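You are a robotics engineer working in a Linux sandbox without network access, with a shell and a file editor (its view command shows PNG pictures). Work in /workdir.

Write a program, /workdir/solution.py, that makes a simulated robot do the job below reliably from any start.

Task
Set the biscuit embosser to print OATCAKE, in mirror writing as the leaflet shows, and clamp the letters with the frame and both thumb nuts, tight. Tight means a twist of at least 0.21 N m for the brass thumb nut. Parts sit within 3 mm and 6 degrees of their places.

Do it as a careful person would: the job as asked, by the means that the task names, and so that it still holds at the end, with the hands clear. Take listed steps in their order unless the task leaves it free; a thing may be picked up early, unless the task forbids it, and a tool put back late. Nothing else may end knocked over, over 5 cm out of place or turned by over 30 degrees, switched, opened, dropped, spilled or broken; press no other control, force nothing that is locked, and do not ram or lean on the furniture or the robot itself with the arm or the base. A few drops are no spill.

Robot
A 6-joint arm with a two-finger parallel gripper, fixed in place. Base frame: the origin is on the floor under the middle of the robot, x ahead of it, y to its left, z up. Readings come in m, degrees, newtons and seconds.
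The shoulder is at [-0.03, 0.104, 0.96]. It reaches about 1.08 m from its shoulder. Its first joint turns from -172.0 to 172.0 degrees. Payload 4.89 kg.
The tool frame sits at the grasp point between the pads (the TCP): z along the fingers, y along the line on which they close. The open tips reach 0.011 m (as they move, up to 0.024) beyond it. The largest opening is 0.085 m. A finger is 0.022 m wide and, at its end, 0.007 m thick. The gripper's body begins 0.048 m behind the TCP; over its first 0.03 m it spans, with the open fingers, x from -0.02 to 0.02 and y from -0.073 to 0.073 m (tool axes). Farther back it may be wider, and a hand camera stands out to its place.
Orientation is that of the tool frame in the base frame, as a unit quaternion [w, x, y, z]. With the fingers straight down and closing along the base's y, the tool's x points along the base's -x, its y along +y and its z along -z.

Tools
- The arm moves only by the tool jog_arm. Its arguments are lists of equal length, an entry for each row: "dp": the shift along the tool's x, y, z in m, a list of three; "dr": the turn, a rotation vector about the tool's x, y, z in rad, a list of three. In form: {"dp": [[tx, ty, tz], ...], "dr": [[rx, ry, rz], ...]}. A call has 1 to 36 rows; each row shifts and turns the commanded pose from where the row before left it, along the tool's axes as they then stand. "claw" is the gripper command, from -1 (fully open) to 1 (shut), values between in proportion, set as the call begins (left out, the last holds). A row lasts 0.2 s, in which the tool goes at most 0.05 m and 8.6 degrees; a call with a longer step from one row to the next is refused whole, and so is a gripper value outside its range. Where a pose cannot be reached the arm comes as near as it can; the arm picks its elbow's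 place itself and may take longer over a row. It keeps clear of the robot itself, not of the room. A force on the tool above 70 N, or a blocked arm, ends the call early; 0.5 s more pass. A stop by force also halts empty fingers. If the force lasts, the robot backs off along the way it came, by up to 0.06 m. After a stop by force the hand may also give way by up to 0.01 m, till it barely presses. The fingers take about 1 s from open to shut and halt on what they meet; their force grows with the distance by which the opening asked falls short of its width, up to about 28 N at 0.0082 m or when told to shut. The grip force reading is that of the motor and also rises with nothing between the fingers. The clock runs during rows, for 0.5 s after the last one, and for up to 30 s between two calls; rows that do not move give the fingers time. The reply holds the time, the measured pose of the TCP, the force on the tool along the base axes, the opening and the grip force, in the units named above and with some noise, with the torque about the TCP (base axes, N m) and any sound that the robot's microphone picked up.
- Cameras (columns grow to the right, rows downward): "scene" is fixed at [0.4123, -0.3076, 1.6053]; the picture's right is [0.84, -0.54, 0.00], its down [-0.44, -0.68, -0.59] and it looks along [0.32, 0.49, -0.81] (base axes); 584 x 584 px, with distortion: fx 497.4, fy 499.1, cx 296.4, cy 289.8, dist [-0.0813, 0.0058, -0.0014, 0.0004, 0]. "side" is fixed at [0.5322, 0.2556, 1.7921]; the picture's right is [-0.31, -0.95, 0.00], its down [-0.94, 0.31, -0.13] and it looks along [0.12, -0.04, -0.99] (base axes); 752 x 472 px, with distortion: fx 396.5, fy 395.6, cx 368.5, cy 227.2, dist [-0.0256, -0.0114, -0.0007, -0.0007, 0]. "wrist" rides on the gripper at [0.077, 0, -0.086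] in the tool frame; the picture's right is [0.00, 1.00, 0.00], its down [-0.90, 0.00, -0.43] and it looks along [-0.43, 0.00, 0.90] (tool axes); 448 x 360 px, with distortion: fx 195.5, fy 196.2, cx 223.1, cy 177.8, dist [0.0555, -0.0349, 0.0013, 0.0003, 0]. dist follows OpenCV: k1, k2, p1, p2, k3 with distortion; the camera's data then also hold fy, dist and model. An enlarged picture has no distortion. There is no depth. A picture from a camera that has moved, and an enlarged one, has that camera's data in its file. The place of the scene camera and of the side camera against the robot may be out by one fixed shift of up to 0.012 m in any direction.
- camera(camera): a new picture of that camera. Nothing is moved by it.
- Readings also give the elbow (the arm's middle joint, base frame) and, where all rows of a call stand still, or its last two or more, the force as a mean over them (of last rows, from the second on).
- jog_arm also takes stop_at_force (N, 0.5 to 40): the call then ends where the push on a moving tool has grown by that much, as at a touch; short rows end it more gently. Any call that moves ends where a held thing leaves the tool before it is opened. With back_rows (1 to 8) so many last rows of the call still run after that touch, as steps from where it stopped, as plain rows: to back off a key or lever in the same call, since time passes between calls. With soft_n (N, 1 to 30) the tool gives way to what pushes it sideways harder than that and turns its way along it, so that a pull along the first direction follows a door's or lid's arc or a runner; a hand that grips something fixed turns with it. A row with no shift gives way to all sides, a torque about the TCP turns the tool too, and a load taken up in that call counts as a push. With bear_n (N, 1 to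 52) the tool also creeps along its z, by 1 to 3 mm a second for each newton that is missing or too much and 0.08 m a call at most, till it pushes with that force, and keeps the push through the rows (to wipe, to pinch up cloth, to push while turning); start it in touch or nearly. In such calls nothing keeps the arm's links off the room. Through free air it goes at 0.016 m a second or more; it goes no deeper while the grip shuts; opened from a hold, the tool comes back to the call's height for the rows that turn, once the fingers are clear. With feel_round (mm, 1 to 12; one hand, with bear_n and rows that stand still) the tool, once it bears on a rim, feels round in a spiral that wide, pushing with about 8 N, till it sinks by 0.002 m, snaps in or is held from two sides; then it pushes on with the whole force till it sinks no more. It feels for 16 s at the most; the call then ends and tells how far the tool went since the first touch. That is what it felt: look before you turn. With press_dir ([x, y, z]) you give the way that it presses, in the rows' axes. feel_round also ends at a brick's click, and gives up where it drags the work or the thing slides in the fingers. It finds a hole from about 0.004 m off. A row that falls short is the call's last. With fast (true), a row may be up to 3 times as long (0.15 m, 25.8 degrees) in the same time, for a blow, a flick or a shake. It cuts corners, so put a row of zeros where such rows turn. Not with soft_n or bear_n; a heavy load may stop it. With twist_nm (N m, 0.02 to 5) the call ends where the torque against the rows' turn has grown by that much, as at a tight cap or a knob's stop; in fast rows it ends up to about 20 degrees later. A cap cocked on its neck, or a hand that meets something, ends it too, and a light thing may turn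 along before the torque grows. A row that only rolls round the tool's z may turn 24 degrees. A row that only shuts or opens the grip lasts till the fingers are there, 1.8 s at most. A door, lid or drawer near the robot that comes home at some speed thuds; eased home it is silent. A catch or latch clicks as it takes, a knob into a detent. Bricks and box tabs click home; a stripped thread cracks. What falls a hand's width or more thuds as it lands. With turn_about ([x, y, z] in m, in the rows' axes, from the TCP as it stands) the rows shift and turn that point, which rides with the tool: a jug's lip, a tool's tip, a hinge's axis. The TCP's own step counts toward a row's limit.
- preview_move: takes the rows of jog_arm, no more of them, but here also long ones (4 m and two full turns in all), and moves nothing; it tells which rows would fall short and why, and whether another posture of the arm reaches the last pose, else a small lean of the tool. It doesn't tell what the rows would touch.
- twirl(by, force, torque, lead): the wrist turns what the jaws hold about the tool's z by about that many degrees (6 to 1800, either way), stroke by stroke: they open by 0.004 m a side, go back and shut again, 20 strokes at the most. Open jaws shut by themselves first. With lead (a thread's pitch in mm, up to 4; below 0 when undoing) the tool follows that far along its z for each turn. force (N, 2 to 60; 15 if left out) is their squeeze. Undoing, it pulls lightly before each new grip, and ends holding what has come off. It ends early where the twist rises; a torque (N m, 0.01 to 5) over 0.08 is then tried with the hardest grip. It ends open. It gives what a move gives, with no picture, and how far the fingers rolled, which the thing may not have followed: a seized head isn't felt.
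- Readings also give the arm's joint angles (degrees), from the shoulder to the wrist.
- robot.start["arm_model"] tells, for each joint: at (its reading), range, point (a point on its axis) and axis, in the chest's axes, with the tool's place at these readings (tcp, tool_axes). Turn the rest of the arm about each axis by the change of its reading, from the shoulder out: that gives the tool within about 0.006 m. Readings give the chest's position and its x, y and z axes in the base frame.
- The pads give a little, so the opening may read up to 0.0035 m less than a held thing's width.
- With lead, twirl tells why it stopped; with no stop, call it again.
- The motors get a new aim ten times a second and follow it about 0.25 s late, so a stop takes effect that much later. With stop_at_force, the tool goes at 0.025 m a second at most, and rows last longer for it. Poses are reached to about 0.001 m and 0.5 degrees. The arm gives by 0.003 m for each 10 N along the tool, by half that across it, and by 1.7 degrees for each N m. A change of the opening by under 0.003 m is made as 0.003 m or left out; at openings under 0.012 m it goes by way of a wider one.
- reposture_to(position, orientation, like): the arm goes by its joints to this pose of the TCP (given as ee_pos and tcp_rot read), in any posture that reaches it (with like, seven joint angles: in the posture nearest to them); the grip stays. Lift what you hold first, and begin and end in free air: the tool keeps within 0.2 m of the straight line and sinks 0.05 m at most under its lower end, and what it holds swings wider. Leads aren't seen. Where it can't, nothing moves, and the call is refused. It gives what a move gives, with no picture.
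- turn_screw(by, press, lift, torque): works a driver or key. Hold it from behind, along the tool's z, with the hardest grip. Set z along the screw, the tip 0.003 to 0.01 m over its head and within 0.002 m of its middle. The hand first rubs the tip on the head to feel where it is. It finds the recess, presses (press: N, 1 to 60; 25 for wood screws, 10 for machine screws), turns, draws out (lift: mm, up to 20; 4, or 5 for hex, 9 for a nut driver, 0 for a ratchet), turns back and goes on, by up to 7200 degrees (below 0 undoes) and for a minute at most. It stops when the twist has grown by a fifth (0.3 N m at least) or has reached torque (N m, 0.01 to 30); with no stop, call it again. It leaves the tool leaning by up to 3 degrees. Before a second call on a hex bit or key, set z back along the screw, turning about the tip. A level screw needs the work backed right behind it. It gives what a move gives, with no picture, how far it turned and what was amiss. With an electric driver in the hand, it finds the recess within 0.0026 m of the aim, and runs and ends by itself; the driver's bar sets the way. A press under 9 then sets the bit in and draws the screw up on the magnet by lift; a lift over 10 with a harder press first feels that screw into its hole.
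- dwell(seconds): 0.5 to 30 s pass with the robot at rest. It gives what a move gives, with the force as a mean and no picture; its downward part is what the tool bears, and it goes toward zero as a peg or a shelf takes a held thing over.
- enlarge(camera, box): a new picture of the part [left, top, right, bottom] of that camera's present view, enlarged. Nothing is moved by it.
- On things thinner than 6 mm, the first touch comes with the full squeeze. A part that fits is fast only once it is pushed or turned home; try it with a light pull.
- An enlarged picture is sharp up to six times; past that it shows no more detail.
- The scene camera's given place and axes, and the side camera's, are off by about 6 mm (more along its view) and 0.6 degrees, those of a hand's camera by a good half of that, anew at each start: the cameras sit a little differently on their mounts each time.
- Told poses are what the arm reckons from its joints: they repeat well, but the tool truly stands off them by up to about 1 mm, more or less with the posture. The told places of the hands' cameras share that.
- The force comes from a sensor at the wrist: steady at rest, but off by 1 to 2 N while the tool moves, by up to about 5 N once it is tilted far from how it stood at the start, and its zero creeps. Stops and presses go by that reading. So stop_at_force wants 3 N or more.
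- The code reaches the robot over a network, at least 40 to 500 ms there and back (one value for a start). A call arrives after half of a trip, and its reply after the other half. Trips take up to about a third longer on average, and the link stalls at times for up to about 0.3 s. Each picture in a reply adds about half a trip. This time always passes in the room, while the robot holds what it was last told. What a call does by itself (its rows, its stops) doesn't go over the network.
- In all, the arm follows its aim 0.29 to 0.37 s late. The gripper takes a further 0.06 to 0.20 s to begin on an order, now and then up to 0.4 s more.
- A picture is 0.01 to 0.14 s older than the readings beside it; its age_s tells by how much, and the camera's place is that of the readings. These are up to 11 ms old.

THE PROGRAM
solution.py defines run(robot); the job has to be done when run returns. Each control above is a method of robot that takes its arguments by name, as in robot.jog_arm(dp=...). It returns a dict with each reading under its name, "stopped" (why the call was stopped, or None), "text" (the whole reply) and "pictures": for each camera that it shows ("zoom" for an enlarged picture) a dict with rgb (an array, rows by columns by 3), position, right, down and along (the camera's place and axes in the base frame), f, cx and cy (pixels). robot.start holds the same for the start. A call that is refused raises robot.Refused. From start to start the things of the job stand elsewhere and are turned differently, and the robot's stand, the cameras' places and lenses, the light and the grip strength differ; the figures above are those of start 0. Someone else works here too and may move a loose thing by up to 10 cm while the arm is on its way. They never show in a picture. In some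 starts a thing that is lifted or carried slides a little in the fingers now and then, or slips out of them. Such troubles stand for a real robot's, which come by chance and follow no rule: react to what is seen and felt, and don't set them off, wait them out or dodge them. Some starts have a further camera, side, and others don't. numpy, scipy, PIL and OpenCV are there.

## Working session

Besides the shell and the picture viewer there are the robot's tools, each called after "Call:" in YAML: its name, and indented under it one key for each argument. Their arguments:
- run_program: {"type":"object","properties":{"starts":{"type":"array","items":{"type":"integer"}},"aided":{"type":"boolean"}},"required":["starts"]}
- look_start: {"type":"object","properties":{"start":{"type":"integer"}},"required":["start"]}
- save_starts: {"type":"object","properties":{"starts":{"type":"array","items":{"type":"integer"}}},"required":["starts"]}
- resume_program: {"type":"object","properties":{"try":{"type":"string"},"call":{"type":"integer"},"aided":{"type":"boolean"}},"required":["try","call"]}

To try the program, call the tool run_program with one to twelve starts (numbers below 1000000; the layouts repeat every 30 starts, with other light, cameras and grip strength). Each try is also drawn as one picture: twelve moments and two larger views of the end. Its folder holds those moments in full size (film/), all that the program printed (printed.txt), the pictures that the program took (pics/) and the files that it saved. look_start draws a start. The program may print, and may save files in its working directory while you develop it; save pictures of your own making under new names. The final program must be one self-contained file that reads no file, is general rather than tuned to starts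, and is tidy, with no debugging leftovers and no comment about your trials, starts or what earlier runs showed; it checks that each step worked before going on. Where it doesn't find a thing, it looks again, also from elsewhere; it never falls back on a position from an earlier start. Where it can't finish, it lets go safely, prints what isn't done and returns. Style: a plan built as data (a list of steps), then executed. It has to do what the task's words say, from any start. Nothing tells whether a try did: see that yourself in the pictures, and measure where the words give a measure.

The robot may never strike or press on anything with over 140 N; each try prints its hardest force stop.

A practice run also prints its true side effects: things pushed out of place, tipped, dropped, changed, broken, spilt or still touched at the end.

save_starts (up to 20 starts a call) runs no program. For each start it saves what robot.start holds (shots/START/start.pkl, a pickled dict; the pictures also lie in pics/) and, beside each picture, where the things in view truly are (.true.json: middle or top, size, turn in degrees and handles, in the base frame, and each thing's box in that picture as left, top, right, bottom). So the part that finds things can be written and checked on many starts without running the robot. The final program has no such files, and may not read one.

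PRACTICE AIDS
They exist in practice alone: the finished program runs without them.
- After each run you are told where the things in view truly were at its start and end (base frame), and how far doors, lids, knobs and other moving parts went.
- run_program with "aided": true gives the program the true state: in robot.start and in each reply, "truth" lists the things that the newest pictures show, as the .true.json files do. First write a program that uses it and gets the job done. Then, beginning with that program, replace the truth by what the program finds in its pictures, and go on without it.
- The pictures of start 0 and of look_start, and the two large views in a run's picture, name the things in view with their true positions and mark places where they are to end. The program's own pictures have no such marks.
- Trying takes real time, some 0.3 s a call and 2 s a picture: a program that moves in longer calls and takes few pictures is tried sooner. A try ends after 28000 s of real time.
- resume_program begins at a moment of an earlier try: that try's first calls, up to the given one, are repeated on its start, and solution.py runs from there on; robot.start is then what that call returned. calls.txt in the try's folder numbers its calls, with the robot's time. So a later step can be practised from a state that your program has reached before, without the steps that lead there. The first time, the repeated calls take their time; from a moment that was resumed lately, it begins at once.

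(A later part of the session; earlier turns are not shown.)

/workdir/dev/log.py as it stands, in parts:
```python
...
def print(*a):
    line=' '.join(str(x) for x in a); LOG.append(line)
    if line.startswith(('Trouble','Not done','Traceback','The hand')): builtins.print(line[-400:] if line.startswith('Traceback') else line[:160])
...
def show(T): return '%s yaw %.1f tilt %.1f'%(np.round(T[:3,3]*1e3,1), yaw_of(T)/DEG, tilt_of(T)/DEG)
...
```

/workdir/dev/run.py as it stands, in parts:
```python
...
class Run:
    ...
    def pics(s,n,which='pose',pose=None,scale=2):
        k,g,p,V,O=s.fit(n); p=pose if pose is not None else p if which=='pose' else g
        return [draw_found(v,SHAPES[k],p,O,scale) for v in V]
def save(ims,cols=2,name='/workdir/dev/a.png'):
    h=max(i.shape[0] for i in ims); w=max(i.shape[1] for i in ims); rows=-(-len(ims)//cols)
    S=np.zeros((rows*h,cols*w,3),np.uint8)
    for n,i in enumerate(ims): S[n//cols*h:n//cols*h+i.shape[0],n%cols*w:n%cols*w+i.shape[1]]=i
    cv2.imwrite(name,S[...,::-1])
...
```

Call:
run_program:
  starts: [63,64,69,71,72,77]

```text
start 63: the program ran to its end; ended at 1359 s after 822 calls; force stops 0; side effects: none; picture: runs/024_start63/film.png
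truly, at the start (base frame, m): embosser bed middle [0.915, 0.1, 0.774], turned -90.0 degrees; letter o block middle [0.998, 0.196, 0.766], turned 52.0 degrees; letter a block middle [0.844, -0.221, 0.766], turned 64.0 degrees; letter t block middle [0.879, 0.417, 0.765], turned -81.0 degrees; letter c block middle [0.989, 0.005, 0.766], turned 4.0 degrees; letter a block middle [0.689, -0.197, 0.756], turned -88.0 degrees; letter k block middle [0.783, 0.372, 0.765], turned -62.0 degrees; letter e block middle [0.951, -0.123, 0.766], turned -129.0 degrees; clamp frame middle [0.775, 0.1, 0.767], turned -90.0 degrees; brass thumb nut middle [0.692, 0.317, 0.748], turned -78.0 degrees; brass thumb nut middle [0.676, -0.081, 0.748], turned -165.0 degrees; lemon curd pot middle [0.525, -0.577, 0.763], turned -90.0 degrees; gooseberry pot middle [0.6, -0.577, 0.763], turned -90.0 degrees; raspberry pot middle [0.675, -0.577, 0.763], turned -90.0 degrees; plum pot middle [0.75, -0.577, 0.763], turned -90.0 degrees; jam holder middle [0.665, -0.667, 0.75], turned 0.0 degrees
truly, at the end (base frame, m): embosser bed middle [0.916, 0.1, 0.774], turned -90.0 degrees; letter o block middle [0.915, 0.022, 0.777], turned 90.0 degrees; letter a block middle [0.916, 0.049, 0.777], turned -90.0 degrees; letter t block middle [0.916, 0.074, 0.777], turned -90.0 degrees; letter c block middle [0.916, 0.101, 0.777], turned -90.0 degrees; letter a block middle [0.916, 0.126, 0.777], turned -90.0 degrees; letter k block middle [0.916, 0.153, 0.777], turned -90.0 degrees; letter e block middle [0.916, 0.178, 0.777], turned -90.0 degrees; clamp frame middle [0.916, 0.101, 0.775], turned -91.0 degrees; brass thumb nut middle [0.916, 0.212, 0.786], turned -66.0 degrees; brass thumb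 nut middle [0.915, -0.012, 0.786], turned 51.0 degrees; letter l block middle [0.865, -0.1, 0.766], turned -81.0 degrees; blue prep board middle [0.885, 0.1, 0.752], turned -90.0 degrees; embosser leaflet middle [1.159, 0.09, 0.873], turned -90.0 degrees; letter r block middle [0.955, 0.37, 0.766], turned -94.0 degrees
truly, parts that move: next customer button slides from 0 (shut) to 4 (open) mm: -0 at the start, -0 to -0 on the way, -0 at the end
Trouble at 'set letter 4, C': the arm was stopped on its way (stopped in row 4: the held thing left the tool; the commanded pose is now the measured one)
Trouble at 'lay the frame over the letters': DEV drop at 0.090 yaw 5.6

start 64: the program ran to its end; ended at 724 s after 401 calls; force stops 0; side effects: none; picture: runs/024_start64/film.png
truly, at the start (base frame, m): embosser bed middle [0.93, 0.111, 0.774], turned 102.0 degrees; letter o block middle [0.961, 0.297, 0.766], turned -158.0 degrees; letter a block middle [0.9, -0.21, 0.766], turned 98.0 degrees; letter t block middle [0.856, 0.396, 0.765], turned 153.0 degrees; letter c block middle [0.955, -0.05, 0.766], turned -86.0 degrees; letter a block middle [0.842, 0.169, 0.766], turned -157.0 degrees; letter k block middle [0.81, 0.389, 0.765], turned -169.0 degrees; letter e block middle [1.037, -0.103, 0.766], turned -37.0 degrees; clamp frame middle [0.775, 0.15, 0.767], turned -90.0 degrees; brass thumb nut middle [0.717, 0.469, 0.758], turned -77.0 degrees; brass thumb nut middle [0.788, -0.193, 0.758], turned 28.0 degrees
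truly, at the end (base frame, m): embosser bed middle [0.93, 0.111, 0.774], turned 103.0 degrees; letter o block middle [0.948, 0.034, 0.778], turned -77.0 degrees; letter a block middle [0.925, 0.136, 0.777], turned -77.0 degrees; letter t block middle [0.936, 0.085, 0.777], turned -77.0 degrees; letter c block middle [0.931, 0.111, 0.778], turned -78.0 degrees; letter a block middle [0.942, 0.06, 0.777], turned -77.0 degrees; letter k block middle [0.919, 0.161, 0.777], turned -77.0 degrees; letter e block middle [0.914, 0.187, 0.778], turned -77.0 degrees; clamp frame middle [0.884, 0.103, 0.765], turned -77.0 degrees; brass thumb nut middle [0.717, 0.469, 0.758], turned -77.0 degrees; brass thumb nut middle [0.788, -0.193, 0.758], turned 28.0 degrees; letter l block middle [0.865, -0.05, 0.766], turned -81.0 degrees; blue prep board middle [0.885, 0.15, 0.752], turned -90.0 degrees; embosser leaflet middle [1.158, 0.15, 0.873], turned -90.0 degrees
truly, parts that move: counter bell button slides from 0 (shut) to 4 (open) mm: -0 at the start, -0 to -0 on the way, -0 at the end
Trouble at 'lay the frame over the letters': DEV drop at 0.012 yaw -7.7
Trouble at 'lay the frame over the letters': there is no way to take hold of the frame
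Trouble at 'lay the frame over the letters': the fingers did not close on the frame as they should
Trouble at 'lay the frame over the letters': there is no way to take hold of the frame
Trouble at 'lay the frame over the letters': there is no way to take hold of the frame
Not done: lay the frame over the letters
Not done: put the right nut on its stud
Not done: run the right nut down
Not done: put the left nut on its stud
Not done: run the left nut down
Not done: bring the left nut onto the frame
Not done: turn the right nut to 0.15 N m
Not done: turn the left nut to 0.15 N m
Not done: turn the right nut to 0.36 N m
Not done: turn the left nut to 0.36 N m
Not done: check the result

start 69: the program ran to its end; ended at 1484 s after 916 calls; force stops 0; side effects: none; picture: runs/024_start69/film.png
truly, at the start (base frame, m): embosser bed middle [0.915, 0.15, 0.774], turned -90.0 degrees; letter o block middle [0.968, 0.318, 0.766], turned -140.0 degrees; letter a block middle [0.844, -0.181, 0.766], turned -169.0 degrees; letter t block middle [0.851, 0.496, 0.765], turned -161.0 degrees; letter c block middle [0.938, -0.048, 0.766], turned -86.0 degrees; letter a block middle [0.756, -0.17, 0.766], turned -14.0 degrees; letter k block middle [0.678, 0.184, 0.755], turned 84.0 degrees; letter e block middle [1.022, -0.082, 0.766], turned 168.0 degrees; clamp frame middle [0.775, 0.15, 0.767], turned -90.0 degrees; brass thumb nut middle [0.785, 0.518, 0.758], turned -99.0 degrees; brass thumb nut middle [0.705, -0.117, 0.75], turned -21.0 degrees; lemon curd pot middle [0.525, -0.527, 0.763], turned -90.0 degrees; gooseberry pot middle [0.6, -0.527, 0.763], turned -90.0 degrees; raspberry pot middle [0.675, -0.527, 0.763], turned -90.0 degrees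; plum pot middle [0.75, -0.527, 0.763], turned -90.0 degrees
truly, at the end (base frame, m): embosser bed middle [0.914, 0.15, 0.774], turned -90.0 degrees; letter o block middle [0.914, 0.072, 0.777], turned -91.0 degrees; letter a block middle [0.914, 0.098, 0.777], turned -90.0 degrees; letter t block middle [0.915, 0.124, 0.777], turned -90.0 degrees; letter c block middle [0.915, 0.15, 0.777], turned -90.0 degrees; letter a block middle [0.915, 0.176, 0.777], turned -90.0 degrees; letter k block middle [0.915, 0.202, 0.777], turned -90.0 degrees; letter e block middle [0.915, 0.228, 0.777], turned -91.0 degrees; clamp frame middle [0.914, 0.15, 0.775], turned -91.0 degrees; brass thumb nut middle [0.914, 0.038, 0.786], turned -118.0 degrees; brass thumb nut middle [0.915, 0.262, 0.786], turned -169.0 degrees; letter l block middle [0.865, -0.05, 0.766], turned -81.0 degrees; blue prep board middle [0.885, 0.15, 0.752], turned -90.0 degrees; embosser leaflet middle [1.158, 0.15, 0.873], turned -90.0 degrees
truly, parts that move: counter bell button slides from 0 (shut) to 4 (open) mm: -0 at the start, -0 to -0 on the way, -0 at the end
Trouble at 'lay the frame over the letters': DEV drop at 0.060 yaw 7.2
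Trouble at 'put the right nut on its stud': the nut has slipped from the fingers

start 71: the program ran to its end; ended at 1361 s after 815 calls; force stops 0; side effects: none; picture: runs/024_start71/film.png
truly, at the start (base frame, m): embosser bed middle [0.912, 0.165, 0.774], turned -90.0 degrees; letter o block middle [0.972, 0.24, 0.766], turned -172.0 degrees; letter a block middle [0.845, 0.073, 0.766], turned 151.0 degrees; letter t block middle [0.846, 0.322, 0.765], turned -66.0 degrees; letter c block middle [0.981, 0.059, 0.766], turned -59.0 degrees; letter a block middle [0.727, -0.106, 0.766], turned -73.0 degrees; letter k block middle [0.789, 0.446, 0.765], turned -95.0 degrees; letter e block middle [1.035, -0.14, 0.766], turned 117.0 degrees; clamp frame middle [0.772, 0.165, 0.767], turned -90.0 degrees; brass thumb nut middle [0.693, 0.194, 0.748], turned 161.0 degrees; brass thumb nut middle [0.812, -0.145, 0.758], turned -170.0 degrees; letter l block middle [0.863, -0.035, 0.766], turned -81.0 degrees
truly, at the end (base frame, m): embosser bed middle [0.912, 0.165, 0.774], turned -90.0 degrees; letter o block middle [0.913, 0.088, 0.777], turned 90.0 degrees; letter a block middle [0.913, 0.113, 0.777], turned -90.0 degrees; letter t block middle [0.913, 0.14, 0.777], turned -90.0 degrees; letter c block middle [0.913, 0.165, 0.777], turned -90.0 degrees; letter a block middle [0.912, 0.192, 0.777], turned -90.0 degrees; letter k block middle [0.912, 0.217, 0.777], turned -90.0 degrees; letter e block middle [0.912, 0.243, 0.777], turned -90.0 degrees; clamp frame middle [0.912, 0.166, 0.775], turned -90.0 degrees; brass thumb nut middle [0.912, 0.277, 0.786], turned -167.0 degrees; brass thumb nut middle [0.913, 0.053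, 0.786], turned 53.0 degrees; letter l block middle [0.863, -0.035, 0.766], turned -81.0 degrees; blue prep board middle [0.882, 0.165, 0.752], turned -90.0 degrees; embosser leaflet middle [1.158, 0.15, 0.873], turned -90.0 degrees
truly, parts that move: counter bell button slides from 0 (shut) to 4 (open) mm: -0 at the start, -0 to -0 on the way, -0 at the end
Trouble at 'set letter 3, T': the T is not where it was
Trouble at 'lay the frame over the letters': DEV drop at 0.012 yaw -6.1

start 72: the program ran to its end; ended at 770 s after 444 calls; force stops 0; side effects: none; picture: runs/024_start72/film.png
truly, at the start (base frame, m): embosser bed middle [0.865, 0.2, 0.774], turned -90.0 degrees; letter o block middle [0.981, 0.157, 0.766], turned -176.0 degrees; letter a block middle [0.798, -0.133, 0.766], turned -159.0 degrees; letter t block middle [0.822, 0.538, 0.765], turned -87.0 degrees; letter c block middle [0.954, 0.077, 0.766], turned 129.0 degrees; letter a block middle [0.74, -0.14, 0.766], turned 24.0 degrees; letter k block middle [0.673, 0.383, 0.765], turned -51.0 degrees; letter e block middle [0.903, -0.109, 0.766], turned 25.0 degrees; clamp frame middle [0.725, 0.2, 0.767], turned -90.0 degrees; brass thumb nut middle [0.71, 0.445, 0.758], turned -179.0 degrees; brass thumb nut middle [0.668, 0.209, 0.758], turned -89.0 degrees; raspberry pot middle [0.625, -0.477, 0.763], turned -90.0 degrees; gooseberry pot middle [0.55, -0.477, 0.763], turned -90.0 degrees; plum pot middle [0.7, -0.477, 0.763], turned -90.0 degrees; lemon curd pot middle [0.475, -0.477, 0.763], turned -90.0 degrees; apricot pot middle [0.775, -0.477, 0.763], turned -90.0 degrees
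truly, at the end (base frame, m): embosser bed middle [0.865, 0.2, 0.774], turned -90.0 degrees; letter o block middle [0.865, 0.121, 0.778], turned -90.0 degrees; letter a block middle [0.865, 0.148, 0.777], turned -90.0 degrees; letter t block middle [0.865, 0.173, 0.777], turned -90.0 degrees; letter c block middle [0.865, 0.199, 0.778], turned -90.0 degrees; letter a block middle [0.865, 0.225, 0.777], turned -90.0 degrees; letter k block middle [0.865, 0.252, 0.777], turned -90.0 degrees; letter e block middle [0.865, 0.278, 0.778], turned -90.0 degrees; clamp frame middle [0.823, 0.199, 0.766], turned -90.0 degrees; brass thumb nut middle [0.71, 0.445, 0.758], turned -179.0 degrees; brass thumb nut middle [0.65, 0.215, 0.754], turned -90.0 degrees; blue prep board middle [0.835, 0.2, 0.752], turned -90.0 degrees; letter l block middle [0.815, 0.0, 0.766], turned -81.0 degrees; letter r block middle [0.905, 0.47, 0.766], turned -94.0 degrees; embosser leaflet middle [1.108, 0.2, 0.873], turned -90.0 degrees
truly, parts that move: counter bell button slides from 0 (shut) to 4 (open) mm: -0 at the start, -0 to -0 on the way, -0 at the end; next customer button slides from 0 (shut) to 4 (open) mm: -0 at the start, -0 to -0 on the way, -0 at the end
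Trouble at 'lay the frame over the letters': the fingers did not close on the frame as they should
Trouble at 'lay the frame over the letters': DEV drop at 0.025 yaw -3.9
Trouble at 'lay the frame over the letters': there is no way to take hold of the frame
Trouble at 'lay the frame over the letters': there is no way to take hold of the frame
Trouble at 'lay the frame over the letters': the fingers met something at the frame
Not done: lay the frame over the letters
Not done: put the right nut on its stud
Not done: run the right nut down
Not done: put the left nut on its stud
Not done: run the left nut down
Not done: bring the left nut onto the frame
Not done: turn the right nut to 0.15 N m
Not done: turn the left nut to 0.15 N m
Not done: turn the right nut to 0.36 N m
Not done: turn the left nut to 0.36 N m
Not done: check the result

start 77: the program ran to its end; ended at 970 s after 570 calls; force stops 0; side effects: none; picture: runs/024_start77/film.png
truly, at the start (base frame, m): embosser bed middle [0.815, 0.15, 0.774], turned -90.0 degrees; letter o block middle [0.773, 0.365, 0.766], turned -37.0 degrees; letter a block middle [0.893, -0.17, 0.766], turned -102.0 degrees; letter t block middle [0.75, 0.444, 0.765], turned -132.0 degrees; letter c block middle [0.914, 0.146, 0.766], turned -74.0 degrees; letter a block middle [0.712, -0.202, 0.766], turned -83.0 degrees; letter k block middle [0.59, 0.027, 0.755], turned 127.0 degrees; letter e block middle [0.818, -0.204, 0.766], turned 122.0 degrees; clamp frame middle [0.675, 0.15, 0.767], turned -90.0 degrees; brass thumb nut middle [0.578, 0.342, 0.748], turned -90.0 degrees; brass thumb nut middle [0.651, -0.137, 0.758], turned 156.0 degrees; blue prep board middle [0.785, 0.15, 0.752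], turned -90.0 degrees; letter l block middle [0.765, -0.05, 0.766], turned -81.0 degrees
truly, at the end (base frame, m): embosser bed middle [0.815, 0.15, 0.774], turned -90.0 degrees; letter o block middle [0.815, 0.072, 0.778], turned -90.0 degrees; letter a block middle [0.815, 0.098, 0.777], turned -90.0 degrees; letter t block middle [0.815, 0.124, 0.777], turned -90.0 degrees; letter c block middle [0.815, 0.15, 0.778], turned -90.0 degrees; letter a block middle [0.815, 0.176, 0.777], turned -90.0 degrees; letter k block middle [0.815, 0.202, 0.777], turned -90.0 degrees; letter e block middle [0.815, 0.228, 0.778], turned -90.0 degrees; clamp frame middle [0.815, 0.151, 0.775], turned -90.0 degrees; brass thumb nut middle [0.682, 0.276, 0.758], turned 88.0 degrees; brass thumb nut middle [0.814, 0.038, 0.787], turned -50.0 degrees; blue prep board middle [0.785, 0.15, 0.752], turned -90.0 degrees; letter l block middle [0.765, -0.05, 0.766], turned -81.0 degrees; letter r block middle [0.855, 0.42, 0.766], turned -94.0 degrees
truly, parts that move: counter bell button slides from 0 (shut) to 4 (open) mm: -0 at the start, -0 to -0 on the way, -0 at the end; next customer button slides from 0 (shut) to 4 (open) mm: -0 at the start, -0 to -0 on the way, -0 at the end
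Trouble at 'set letter 7, E': the arm was stopped on its way (stopped in row 10: the held thing left the tool; the commanded pose is now the measured one)
Trouble at 'set letter 4, C': the C has slipped from the fingers
Trouble at 'lay the frame over the letters': DEV drop at 0.050 yaw -5.6
Trouble at 'put the left nut on its stud': the arm was stopped on its way (stopped in row 7: the held thing left the tool; the commanded pose is now the measure
Trouble at 'put the left nut on its stud': the nut has slipped from the fingers
Trouble at 'put the left nut on its stud': the nut is not where it was
Trouble at 'put the left nut on its stud': the nut is not where it was
Trouble at 'put the left nut on its stud': the nut is not where it was
Not done: put the left nut on its stud
Not done: run the left nut down
Not done: bring the left nut onto the frame
Not done: turn the right nut to 0.15 N m
Not done: turn the left nut to 0.15 N m
Not done: turn the right nut to 0.36 N m
Not done: turn the left nut to 0.36 N m
Not done: check the result
```

```bash
cd /workdir; for s in 63 69 71 77; do echo == $s; awk '/ease_down/{f=1} f{print} /put_nut/{f=0}' runs/024_start$s/log.txt | cut -c1-150 | head -32; grep "pick frame" -A4 runs/024_start$s/log.txt | tail -5 | cut -c1-170; done
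```

```text
== 63
#343 t554 v107 ease_down 0.026
     #359 {'dp': 8, 'stop_at_force': 6} p [914.8 100.7 790. ] F [0.1, -0.3, 1.1] T [0.06, 0.06, 0.01] w 0.052 stopped in row 8: the force on the tool 
#359 t573 v107   lowered [ 0.45 -0.51 -2.44  0.02 -0.13 -0.08]
      probe [-0.4 -0.7 24.1] [-0.1 -0.1 -0.3] [ 0.   -0.02  0.  ]
      probe [-0.5 -0.7 22.5] [ 0.6 -0.3 -0.2] [0.01 0.1  0.01]
      probe [-0.4 -0.7 19.9] [-0.1 -0.2  0.2] [ 0.01 -0.02  0.  ]
      probe [-0.4 -0.5 18.6] [-0.4  0.3 -0.1] [-0.06 -0.05  0.01]
      probe [-0.5 -0.7 16.1] [0.  0.  0.4] [-0.03 -0.    0.01]
      probe [-0.5 -0.7 14.2] [ 0.  -0.1  0.2] [-0.01  0.01  0.01]
      probe [-0.4 -0.6 11.7] [-0.1  0.1  0.3] [-0.03 -0.01  0.01]
       fit96 frame v [107, 108, 109] [-0.45 -0.23  0.91 -0.   -0.1   0.05] 0.92
#364 t577 v110 put_nut 1
#322 t531 v98 pick frame grip(c0.0 w52) 0.068
       fit94 frame v [98, 99, 100] [ 0.71  0.15  1.05 -0.   -0.    0.12] 0.90
#335 t545 v104   hold change [-0.23 -0.09 -0.11 -0.02 -0.13 -0.03] total [ 0.23 -0.09 -0.48 -0.02 -0.13 -0.03] v 101 [0.77, 0.76, 0.77, 0.74, 0.74, 0.78, 0.78, 0.71, 0.7]
       fit95 assembly v [104, 105, 106] [ 0.17  0.04  0.5  -0.   -0.    0.04] 0.74
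#343 t554 v107 ease_down 0.026
== 69
#326 t525 v104 ease_down 0.026
     #348 {'dp': 8, 'stop_at_force': 6} p [915.7 152.3 794.4] F [-0.9, -0.1, 0.8] T [0.06, -0.06, -0.07] w 0.052 stopped in row 8: the force on the to
#348 t550 v104   lowered [-0.16 -0.41 -0.49 -0.09 -0.05 -0.08]
      probe [-0.4 -0.2 23.8] [ 0.6 -0.1 -0.1] [ 0.02  0.1  -0.02]
      probe [-0.2 -0.3 22. ] [ 0.2 -0.1  0.2] [ 0.02  0.02 -0.02]
      probe [-0.2  0.  19.6] [ 0.1 -0.3  0.3] [ 0.05  0.01 -0.02]
      probe [-0.3 -0.3 18.6] [-0.  -0.3  1.2] [ 0.03  0.05 -0.01]
      probe [-0.3 -0.2 18.5] [-0.1 -0.7  5. ] [-0.03  0.04 -0.03]
      probe [-0.3 -0.2 18.5] [ 0.1 -0.4  5.2] [-0.05  0.07 -0.02]
      probe [-0.1 -0.6 18.5] [-0.5  0.8  4.5] [-0.01  0.03 -0.02]
      probe [-0.4  0.2 16.2] [ 0.3 -1.3 -0.2] [ 0.    0.03 -0.1 ]
      probe [ 0.3  0.1 14.5] [ 0.4 -4.1  0.8] [-0.06 -0.05 -0.13]
      probe [ 0.3  0.3 12.5] [ 0.4 -4.2  1.4] [-0.05 -0.01 -0.12]
       fit80 frame v [104, 105, 106] [0.55 0.16 0.04 0.   0.55 0.07] 0.90
#353 t553 v107 put_nut 1
#305 t498 v95 pick frame grip(c0.0 w52) 0.068
       fit78 frame v [95, 96, 97] [-0.18 -0.04  0.71  0.    0.   -0.22] 0.93
#318 t516 v101   hold change [ 0.53 -0.34 -0.22 -0.01  0.13 -0.02] total [ 0.68 -0.34  0.36 -0.01  0.13 -0.02] v 98 [0.8]
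       fit79 assembly v [101, 102, 103] [ 0.5   0.81 -0.26 -0.    0.   -0.09] 0.71
#326 t525 v104 ease_down 0.026
== 71
#372 t634 v122 ease_down 0.026
     #388 {'dp': 8, 'stop_at_force': 6} p [912.6 166.6 790.9] F [0.0, 0.4, 0.6] T [-0.08, 0.01, 0.03] w 0.0521 stopped in row 8: the force on the tool
#388 t653 v122   lowered [-0.16  0.28 -2.64  0.39  0.08 -0.34]
      probe [-0.1 -1.1 24.4] [-0.3  0.3  0.3] [-0.07 -0.03 -0.02]
      probe [-0.2 -1.  22.6] [-0.1  0.6  0. ] [-0.12 -0.01  0.  ]
      probe [-0.1 -0.8 20.1] [-0.1  0.3  0. ] [-0.06  0.    0.  ]
      probe [ 0. -1. 19.] [-0.1  0.2  1.1] [-0.02  0.04 -0.01]
      probe [-0.4 -0.7 16.5] [-0.4  0.2 -0.1] [-0.03 -0.05 -0.01]
      probe [-0.1 -0.9 14.4] [-0.5  0.4  0.1] [-0.07 -0.06 -0.01]
      probe [-0.3 -0.7 12.3] [-0.2  0.6  0. ] [-0.1  -0.04 -0.01]
       fit95 frame v [122, 123, 124] [0.19 0.09 1.44 0.   0.17 0.29] 0.89
#393 t656 v125 put_nut 1
#351 t610 v113 pick frame grip(c0.0 w52) 0.068
       fit93 frame v [113, 114, 115] [-1.69  1.22  1.45  0.    0.   -0.08] 0.92
#364 t624 v119   hold change [ 0.35 -0.3  -0.11 -0.01 -0.    0.24] total [ 1.03 -0.3  -0.28 -0.01 -0.    0.24] v 116 [0.78, 0.78, 0.79, 0.76, 0.75, 0.79, 0.79, 0.74, 0.75
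       fit94 assembly v [119, 120, 121] [-0.03 -0.01  1.29  0.   -0.   -0.01] 0.69
#372 t634 v122 ease_down 0.026
== 77
#314 t523 v109 ease_down 0.026
     #330 {'dp': 8, 'stop_at_force': 6} p [815.9 150.4 794.5] F [0.3, -0.5, 0.5] T [0.07, 0.09, -0.02] w 0.052 stopped in row 8: the force on the tool
#330 t542 v109   lowered [-0.32  0.04 -1.18  0.06 -0.12 -0.11]
      probe [-0.4 -0.2 23.9] [-0.3  1.   0.1] [-0.13 -0.06 -0.01]
      probe [-0.3 -0.1 21.7] [-0.8  0.4  0.1] [-0.03 -0.11 -0.03]
      probe [-0.4 -0.2 20.1] [-0.6 -0.3 -0.1] [ 0.04 -0.07 -0.01]
      probe [-0.3 -0.1 17.8] [-0.1 -0.5 -0.1] [ 0.09 -0.   -0.02]
      probe [-0.3 -0.1 16. ] [0.1 0.6 0. ] [-0.07  0.02 -0.05]
      probe [-0.3  0.1 14.2] [ 0.1 -0.3  0.3] [ 0.05 -0.   -0.04]
      probe [-0.4 -0.1 12.2] [-0.3 -0.4  0.3] [ 0.05 -0.03 -0.03]
       fit102 frame v [109, 110, 111] [ 0.62  0.12  1.37 -0.    0.29  0.08] 0.84
#335 t546 v112 put_nut 1
#293 t499 v100 pick frame grip(c0.0 w52) 0.068
       fit100 frame v [100, 101, 102] [-0.34  0.62  1.43  0.    0.   -0.4 ] 0.93
#306 t512 v106   hold change [ 0.11 -0.21 -0.15 -0.02  0.2   0.08] total [-0.2  -0.21 -0.63 -0.02  0.2   0.08] v 103 [0.74, 0.76, 0.76, 0.74, 0.72, 0.75, 0.75, 0.69, 0.7]
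       fit101 assembly v [106, 107, 108] [-0.17  0.24  0.79 -0.    0.    0.03] 0.76
#314 t523 v109 ease_down 0.026
```

```bash
cd /workdir; tac runs/024_start77/log.txt | sed '/put_nut -1/q' | tac | cut -c1-170 | head -20; grep -n "put_nut -1" runs/024_start77/log.txt; awk '/put_nut -1/{f=1} f' runs/024_start77/log.txt | grep -v "fit[0-9]* [A-Z] \|set_block\|frame v\|assembly\|identify [LR]\|level\|board\|ready_bed\|check_letters\|lay_frame" | cut -c1-170 | head -70
```

```text
#566 t959 v176 put_nut -1
#566 t959 v176 pick nut grip(c0.0 w29) 0.045
       fit178 nut v [176] [ 0.66 -1.33 -0.    0.   -0.   -1.64] 0.48
Trouble at 'put the left nut on its stud': the nut is not where it was
#568 t966 v177 let_go
Not done: put the left nut on its stud
Not done: run the left nut down
Not done: bring the left nut onto the frame
Not done: turn the right nut to 0.15 N m
Not done: turn the left nut to 0.15 N m
Not done: turn the right nut to 0.36 N m
Not done: turn the left nut to 0.36 N m
Not done: check the result
#570 t970 v177 END cpu 61
268:#440 t740 v122 put_nut -1
312:#483 t813 v137 put_nut -1
350:#514 t865 v150 put_nut -1
387:#540 t912 v163 put_nut -1
424:#566 t959 v176 put_nut -1
#440 t740 v122 put_nut -1
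#440 t740 v122 pick nut grip(c0.0 w29) 0.045
       fit118 nut v [122] [ 0.57  0.03  0.   -0.   -0.   -0.49] 0.95
     #448 {'dp': 12} p [720.6 290.6 848.2] F [0.5, 0.1, -0.2] T [0.0, 0.07, 0.0] w 0.0 stopped in row 7: the held thing left the tool; the commanded pose is 
Trouble at 'put the left nut on its stud': the arm was stopped on its way (stopped in row 7: the held thing left the tool; the commanded pose is now the measured one)
#448 t755 v123 let_go
#449 t756 v123 survey
       identify nut [671.8 309.3 748.9] yaw -5.0 tilt 0.0 0.95 v [125]
#469 t792 v133 put_nut 1
#469 t792 v133 run_down 1
#469 t792 v133 measure_nut nut
       fit129 nut v [133] [-0.08 -0.07  3.09 -0.    0.    0.01] 0.96
       fit130 nut v [133] [-0.08 -0.07  0.1  -0.    0.    0.01] 0.96
       fit131 nut v [133] [-0.08 -0.07 -2.9  -0.    0.    0.02] 0.97
#472 t795 v135   height 2.52
#480 t811 v135 measure_nut nut
       fit133 nut v [135] [ 0.03  0.02  2.82 -0.    0.   15.24] 0.87
       fit134 nut v [135] [ 0.03  0.02 -0.17 -0.    0.   15.27] 0.88
       fit135 nut v [135] [-0.05  0.03 -3.    0.    0.   10.7 ] 0.86
#483 t813 v137   height 1.76
#483 t813 v137 put_nut -1
#483 t813 v137 pick nut grip(c0.0 w29) 0.045
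       fit136 nut v [137] [-0.09 -0.08  0.    0.   -0.   -0.18] 0.97
     #490 {'dp': 3} p [671.8 309.7 838.8] F [0.5, 0.6, -0.5] T [-0.05, 0.07, 0.02] w 0.0 stopped in row 3: the held thing left the tool; the commanded pose is 
Trouble at 'put the left nut on its stud': the nut has slipped from the fingers
#490 t826 v138 let_go
#491 t827 v138 survey
       identify nut [682.  275.7 748.9] yaw -2.5 tilt 0.0 0.81 v [140]
#511 t862 v148 put_nut 1
#511 t862 v148 run_down 1
#511 t862 v148 measure_nut nut
       fit147 nut v [148] [-0.06  0.01  3.28 -0.    0.    0.03] 0.88
       fit148 nut v [148] [-0.06  0.    0.29 -0.    0.    0.  ] 0.87
       fit149 nut v [148] [-0.06  0.   -2.69 -0.    0.    0.01] 0.87
#514 t865 v150   height 2.04
#514 t865 v150 put_nut -1
#514 t865 v150 pick nut grip(c0.0 w29) 0.045
       fit150 nut v [150] [ 0.36 -1.25 -0.    0.    0.    2.09] 0.45
Trouble at 'put the left nut on its stud': the nut is not where it was
#516 t872 v151 let_go
#517 t874 v151 survey
       identify nut [682.2 275.8 748.9] yaw -1.2 tilt 0.0 0.77 v [153]
#537 t909 v161 put_nut 1
#537 t909 v161 run_down 1
#537 t909 v161 measure_nut nut
       fit161 nut v [161] [ 0.02  0.07  2.67 -0.    0.   -0.02] 0.89
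       fit162 nut v [161] [ 0.02  0.07 -0.33 -0.    0.    0.08] 0.89
       fit163 nut v [161] [ 0.01  0.07 -3.32 -0.    0.    0.08] 0.89
#540 t912 v163   height 1.72
#540 t912 v163 put_nut -1
#540 t912 v163 pick nut grip(c0.0 w29) 0.045
       fit164 nut v [163] [ 0.51 -1.15 -0.    0.   -0.   -2.87] 0.51
Trouble at 'put the left nut on its stud': the nut is not where it was
#542 t919 v164 let_go
#543 t920 v164 survey
       identify nut [682.  275.7 748.9] yaw -1.9 tilt 0.0 0.81 v [166]
#563 t956 v174 put_nut 1
#563 t956 v174 run_down 1
#563 t956 v174 measure_nut nut
       fit175 nut v [174] [-0.01 -0.17  3.43 -0.    0.   -0.22] 0.86
       fit176 nut v [174] [-0.01 -0.17  0.43 -0.    0.   -0.22] 0.86
       fit177 nut v [174] [-0.01 -0.17 -2.57 -0.    0.   -0.11] 0.87
#566 t959 v176   height 2.15
#566 t959 v176 put_nut -1
#566 t959 v176 pick nut grip(c0.0 w29) 0.045
       fit178 nut v [176] [ 0.66 -1.33 -0.    0.   -0.   -1.64] 0.48
Trouble at 'put the left nut on its stud': the nut is not where it was
#568 t966 v177 let_go
Not done: put the left nut on its stud
Not done: run the left nut down
```

```bash
cd /workdir/dev; python3 run.py 024_start77 178 v176 v166
```

```text
(no output)
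```

View /workdir/dev/a.png

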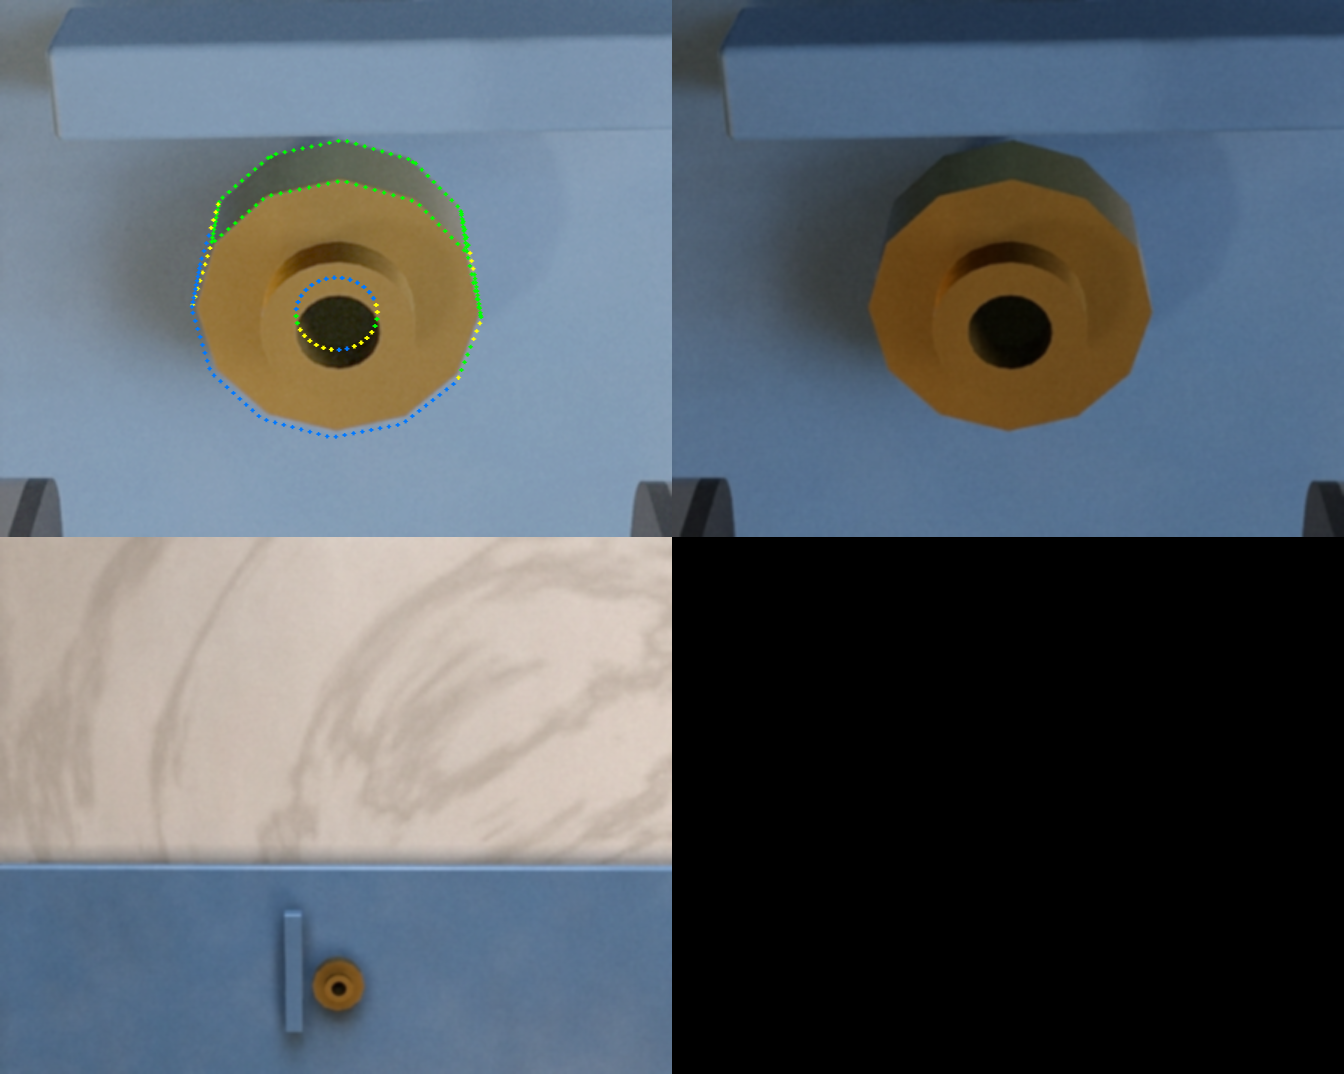

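```bash
cd /workdir; for s in 64 72; do echo == $s; awk '/lay_frame/{f=1} f' runs/024_start$s/log.txt | grep -v "fit[0-9]* [A-Z] \|set_block\|assembly\|identify \|level\|board\|ready_bed\|check_letters\|Not done\|inspect" | awk '/frame v/{ if ($NF<0.7) next} {print}' | cut -c1-170 | head -48; done; cd dev; cat > f1.py <<'E'
from run import *
ims=[]
for n in ('024_start64','024_start72'):
    R=Run(n); F=[i for i,f in enumerate(R.fits) if f['kind']=='frame' and len(f['views'])==8][-16:]
    b=max(F,key=lambda i:R.fits[i]['score']); print(show(R.fits[b]['pose']),R.fits[b]['score'])
    P=R.pics(b,scale=1.5); ims+=[P[5],P[6]]
save(ims)
E
python3 f1.py
```

```text
== 64
#246 t419 v74 lay_frame
#246 t419 v74 pick frame grip(c0.0 w52) 0.068
       fit51 frame v [74, 75, 76] [-0.22  0.64 -0.56 -0.   -0.   -0.06] 0.89
Trouble at 'lay the frame over the letters': DEV drop at 0.012 yaw -7.7
#258 t440 v77 let_go
#259 t441 v77 survey
       fit53 frame v [77, 78, 79] [-0.79  0.45  0.73  0.   -0.   -1.47] 0.71
       fit55 frame v [77, 78, 79] [-0.37  3.03 -2.03 39.16 -0.14 -1.64] 0.76
       fit56 frame v [77, 78, 79] [-0.52  1.47  0.48 -2.76 -0.76 -1.13] 0.80
       fit57 frame v [77, 78, 79] [  1.98   7.07 -10.21   0.    -0.    -0.32] 0.71
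       fit59 frame v [77, 78, 79] [ 2.38 14.47 -7.84 39.16 -0.4  -0.5 ] 0.76
       fit60 frame v [77, 78, 79] [  2.25   1.27 -12.33  -2.77  -0.19  -0.13] 0.80
       fit61 frame v [77, 78, 79] [-2.91 -3.24 11.69  0.   -0.   -0.46] 0.71
       fit63 frame v [77, 78, 79] [-2.51 -5.91  5.32 39.17 -0.36 -0.64] 0.76
       fit64 frame v [77, 78, 79] [-2.65  4.19 11.83 -2.73 -0.24 -0.25] 0.79
       fit65 frame v [77, 78, 79] [  2.05   6.93 -27.15   0.    -0.     0.41] 0.71
       fit66 frame v [77, 78, 79] [  2.44   7.99 -31.31   7.21  -0.47   0.36] 0.76
       fit67 frame v [77, 78, 79] [  2.45  23.36 -22.31  39.17  -0.56   0.23] 0.76
       fit68 frame v [77, 78, 79] [  2.34  -7.93 -26.88  -2.85   0.12   0.51] 0.80
#291 t508 v93 lay_frame
#291 t508 v93 restage frame
Trouble at 'lay the frame over the letters': there is no way to take hold of the frame
#291 t508 v93 let_go
#292 t510 v93 survey
       fit89 frame v [93, 94, 95] [-0.95  0.13  1.09  0.   -0.   -0.98] 0.72
       fit90 frame v [93, 94, 95] [-0.61  1.17 -2.84  6.87 -0.3  -1.  ] 0.75
       fit91 frame v [93, 94, 95] [-0.62  2.37 -1.67 38.72 -0.06 -1.08] 0.75
       fit92 frame v [93, 94, 95] [-0.65  1.28  0.8  -1.91 -0.5  -0.72] 0.90
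#324 t574 v109 lay_frame
#324 t574 v109 restage frame
#324 t574 v109 pick frame grip(c1.4 w12) 0.021
       fit112 frame v [109, 110, 111] [ 0.81 -0.13  0.03 -4.2   0.65 -0.1 ] 0.89
Trouble at 'lay the frame over the letters': the fingers did not close on the frame as they should
#333 t587 v112 let_go
#334 t588 v112 survey
       fit116 frame v [112, 113, 114] [-0.41  3.75 -2.82 40.75 -0.61 -1.26] 0.70
       fit117 frame v [112, 113, 114] [-0.6   1.29  0.04 -3.97 -0.85 -0.59] 0.87
#366 t653 v128 lay_frame
#366 t653 v128 restage frame
Trouble at 'lay the frame over the letters': there is no way to take hold of the frame
#366 t653 v128 let_go
#367 t655 v128 survey
       fit140 frame v [128, 129, 130] [-0.52  3.82 -2.76 40.51  0.09 -1.42] 0.70
       fit141 frame v [128, 129, 130] [-0.67  1.32 -0.04 -4.16 -0.79 -1.03] 0.87
#399 t719 v144 lay_frame
#399 t719 v144 restage frame
Trouble at 'lay the frame over the letters': there is no way to take hold of the frame
#399 t719 v144 let_go
== 72
#254 t410 v78 lay_frame
#254 t410 v78 pick frame grip(c0.0 w52) 0.068
       fit53 frame v [78, 79, 80] [ 0.21  0.91 -0.9  -2.7   0.17 -0.03] 0.87
     #261 {'dp': 1, 'claw': 1.0} p [726.4 199.6 787.3] F [-1.6, -0.2, 2.1] T [0.1, -0.08, 0.01] w 0.0125 stopped in row 1: the held thing left the tool; the commanded pos
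Trouble at 'lay the frame over the letters': the fingers did not close on the frame as they should
#263 t424 v81 let_go
#264 t425 v81 survey
       fit55 frame v [81, 82, 83] [-0.11 -1.21  1.82  0.   -0.    0.05] 0.91
       fit56 frame v [81, 82, 83] [-0.25  0.3  -4.21  6.24  0.22  0.14] 0.83
       fit57 frame v [81, 82, 83] [-0.26  2.17 -3.11 37.63  0.22  0.21] 0.85
       fit58 frame v [81, 82, 83] [ -0.28  -0.88  -3.72 -12.32   0.66  -0.1 ] 0.76
#296 t487 v97 lay_frame
#296 t487 v97 pick frame grip(c0.0 w52) 0.068
       fit78 frame v [97, 98, 99] [-1.07  0.88 -0.26 -0.    0.   -0.09] 0.86
Trouble at 'lay the frame over the letters': DEV drop at 0.025 yaw -3.9
#308 t505 v100 let_go
#309 t506 v100 survey
#341 t569 v116 lay_frame
#341 t569 v116 restage frame
Trouble at 'lay the frame over the letters': there is no way to take hold of the frame
#341 t569 v116 let_go
#342 t572 v116 survey
       fit128 frame v [130, 131, 132] [ 0.22  2.43  0.92 33.23 -0.71 -1.87] 0.72
       fit130 frame v [130, 131, 132] [ 0.25  2.56 -0.47  1.29 -1.17 -1.58] 0.72
       fit132 frame v [130, 131, 132] [-11.72   9.53 -10.1   33.23  -0.26  -0.36] 0.72
       fit134 frame v [130, 131, 132] [-11.7    2.74 -13.56   1.32  -0.34  -0.27] 0.72
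       fit136 frame v [130, 131, 132] [12.34 -9.49 11.96 33.25 -0.25 -0.37] 0.72
       fit138 frame v [130, 131, 132] [12.32 -1.71 15.18  1.25 -0.34 -0.28] 0.72
       fit140 frame v [130, 131, 132] [-27.85  18.38 -27.11  33.33  -0.09   0.19] 0.72
       fit141 frame v [130, 131, 132] [-27.08  28.82 -13.37  60.65  -0.28   0.09] 0.72
       fit142 frame v [130, 131, 132] [-27.83   1.23 -32.7    1.36  -0.04   0.2 ] 0.72
#402 t691 v146 lay_frame
#402 t691 v146 restage frame
Trouble at 'lay the frame over the letters': there is no way to take hold of the frame
#402 t691 v146 let_go
#403 t693 v146 survey
#435 t755 v162 lay_frame
#435 t755 v162 restage frame
#435 t755 v162 pick frame grip(c1.0 w12) 0.021
     #441 {'dp': 7, 'stop_at_force': 6} p [805.1 198.9 774.4] F [-0.3, -0.1, 0.5] T [0.08, -0.03, -0.01] w 0.0208 stopped in row 7: the force on the tool changed by as mu
Trouble at 'lay the frame over the letters': the fingers met something at the frame
#442 t766 v165 let_go
#444 t770 v165 END cpu 78
[884.68 103.58 764.71] yaw -77.57 tilt 30.09 0.9015976407536516
[823.32 199.1  764.83] yaw -90.22 tilt 33.33 0.7222012910136123
```

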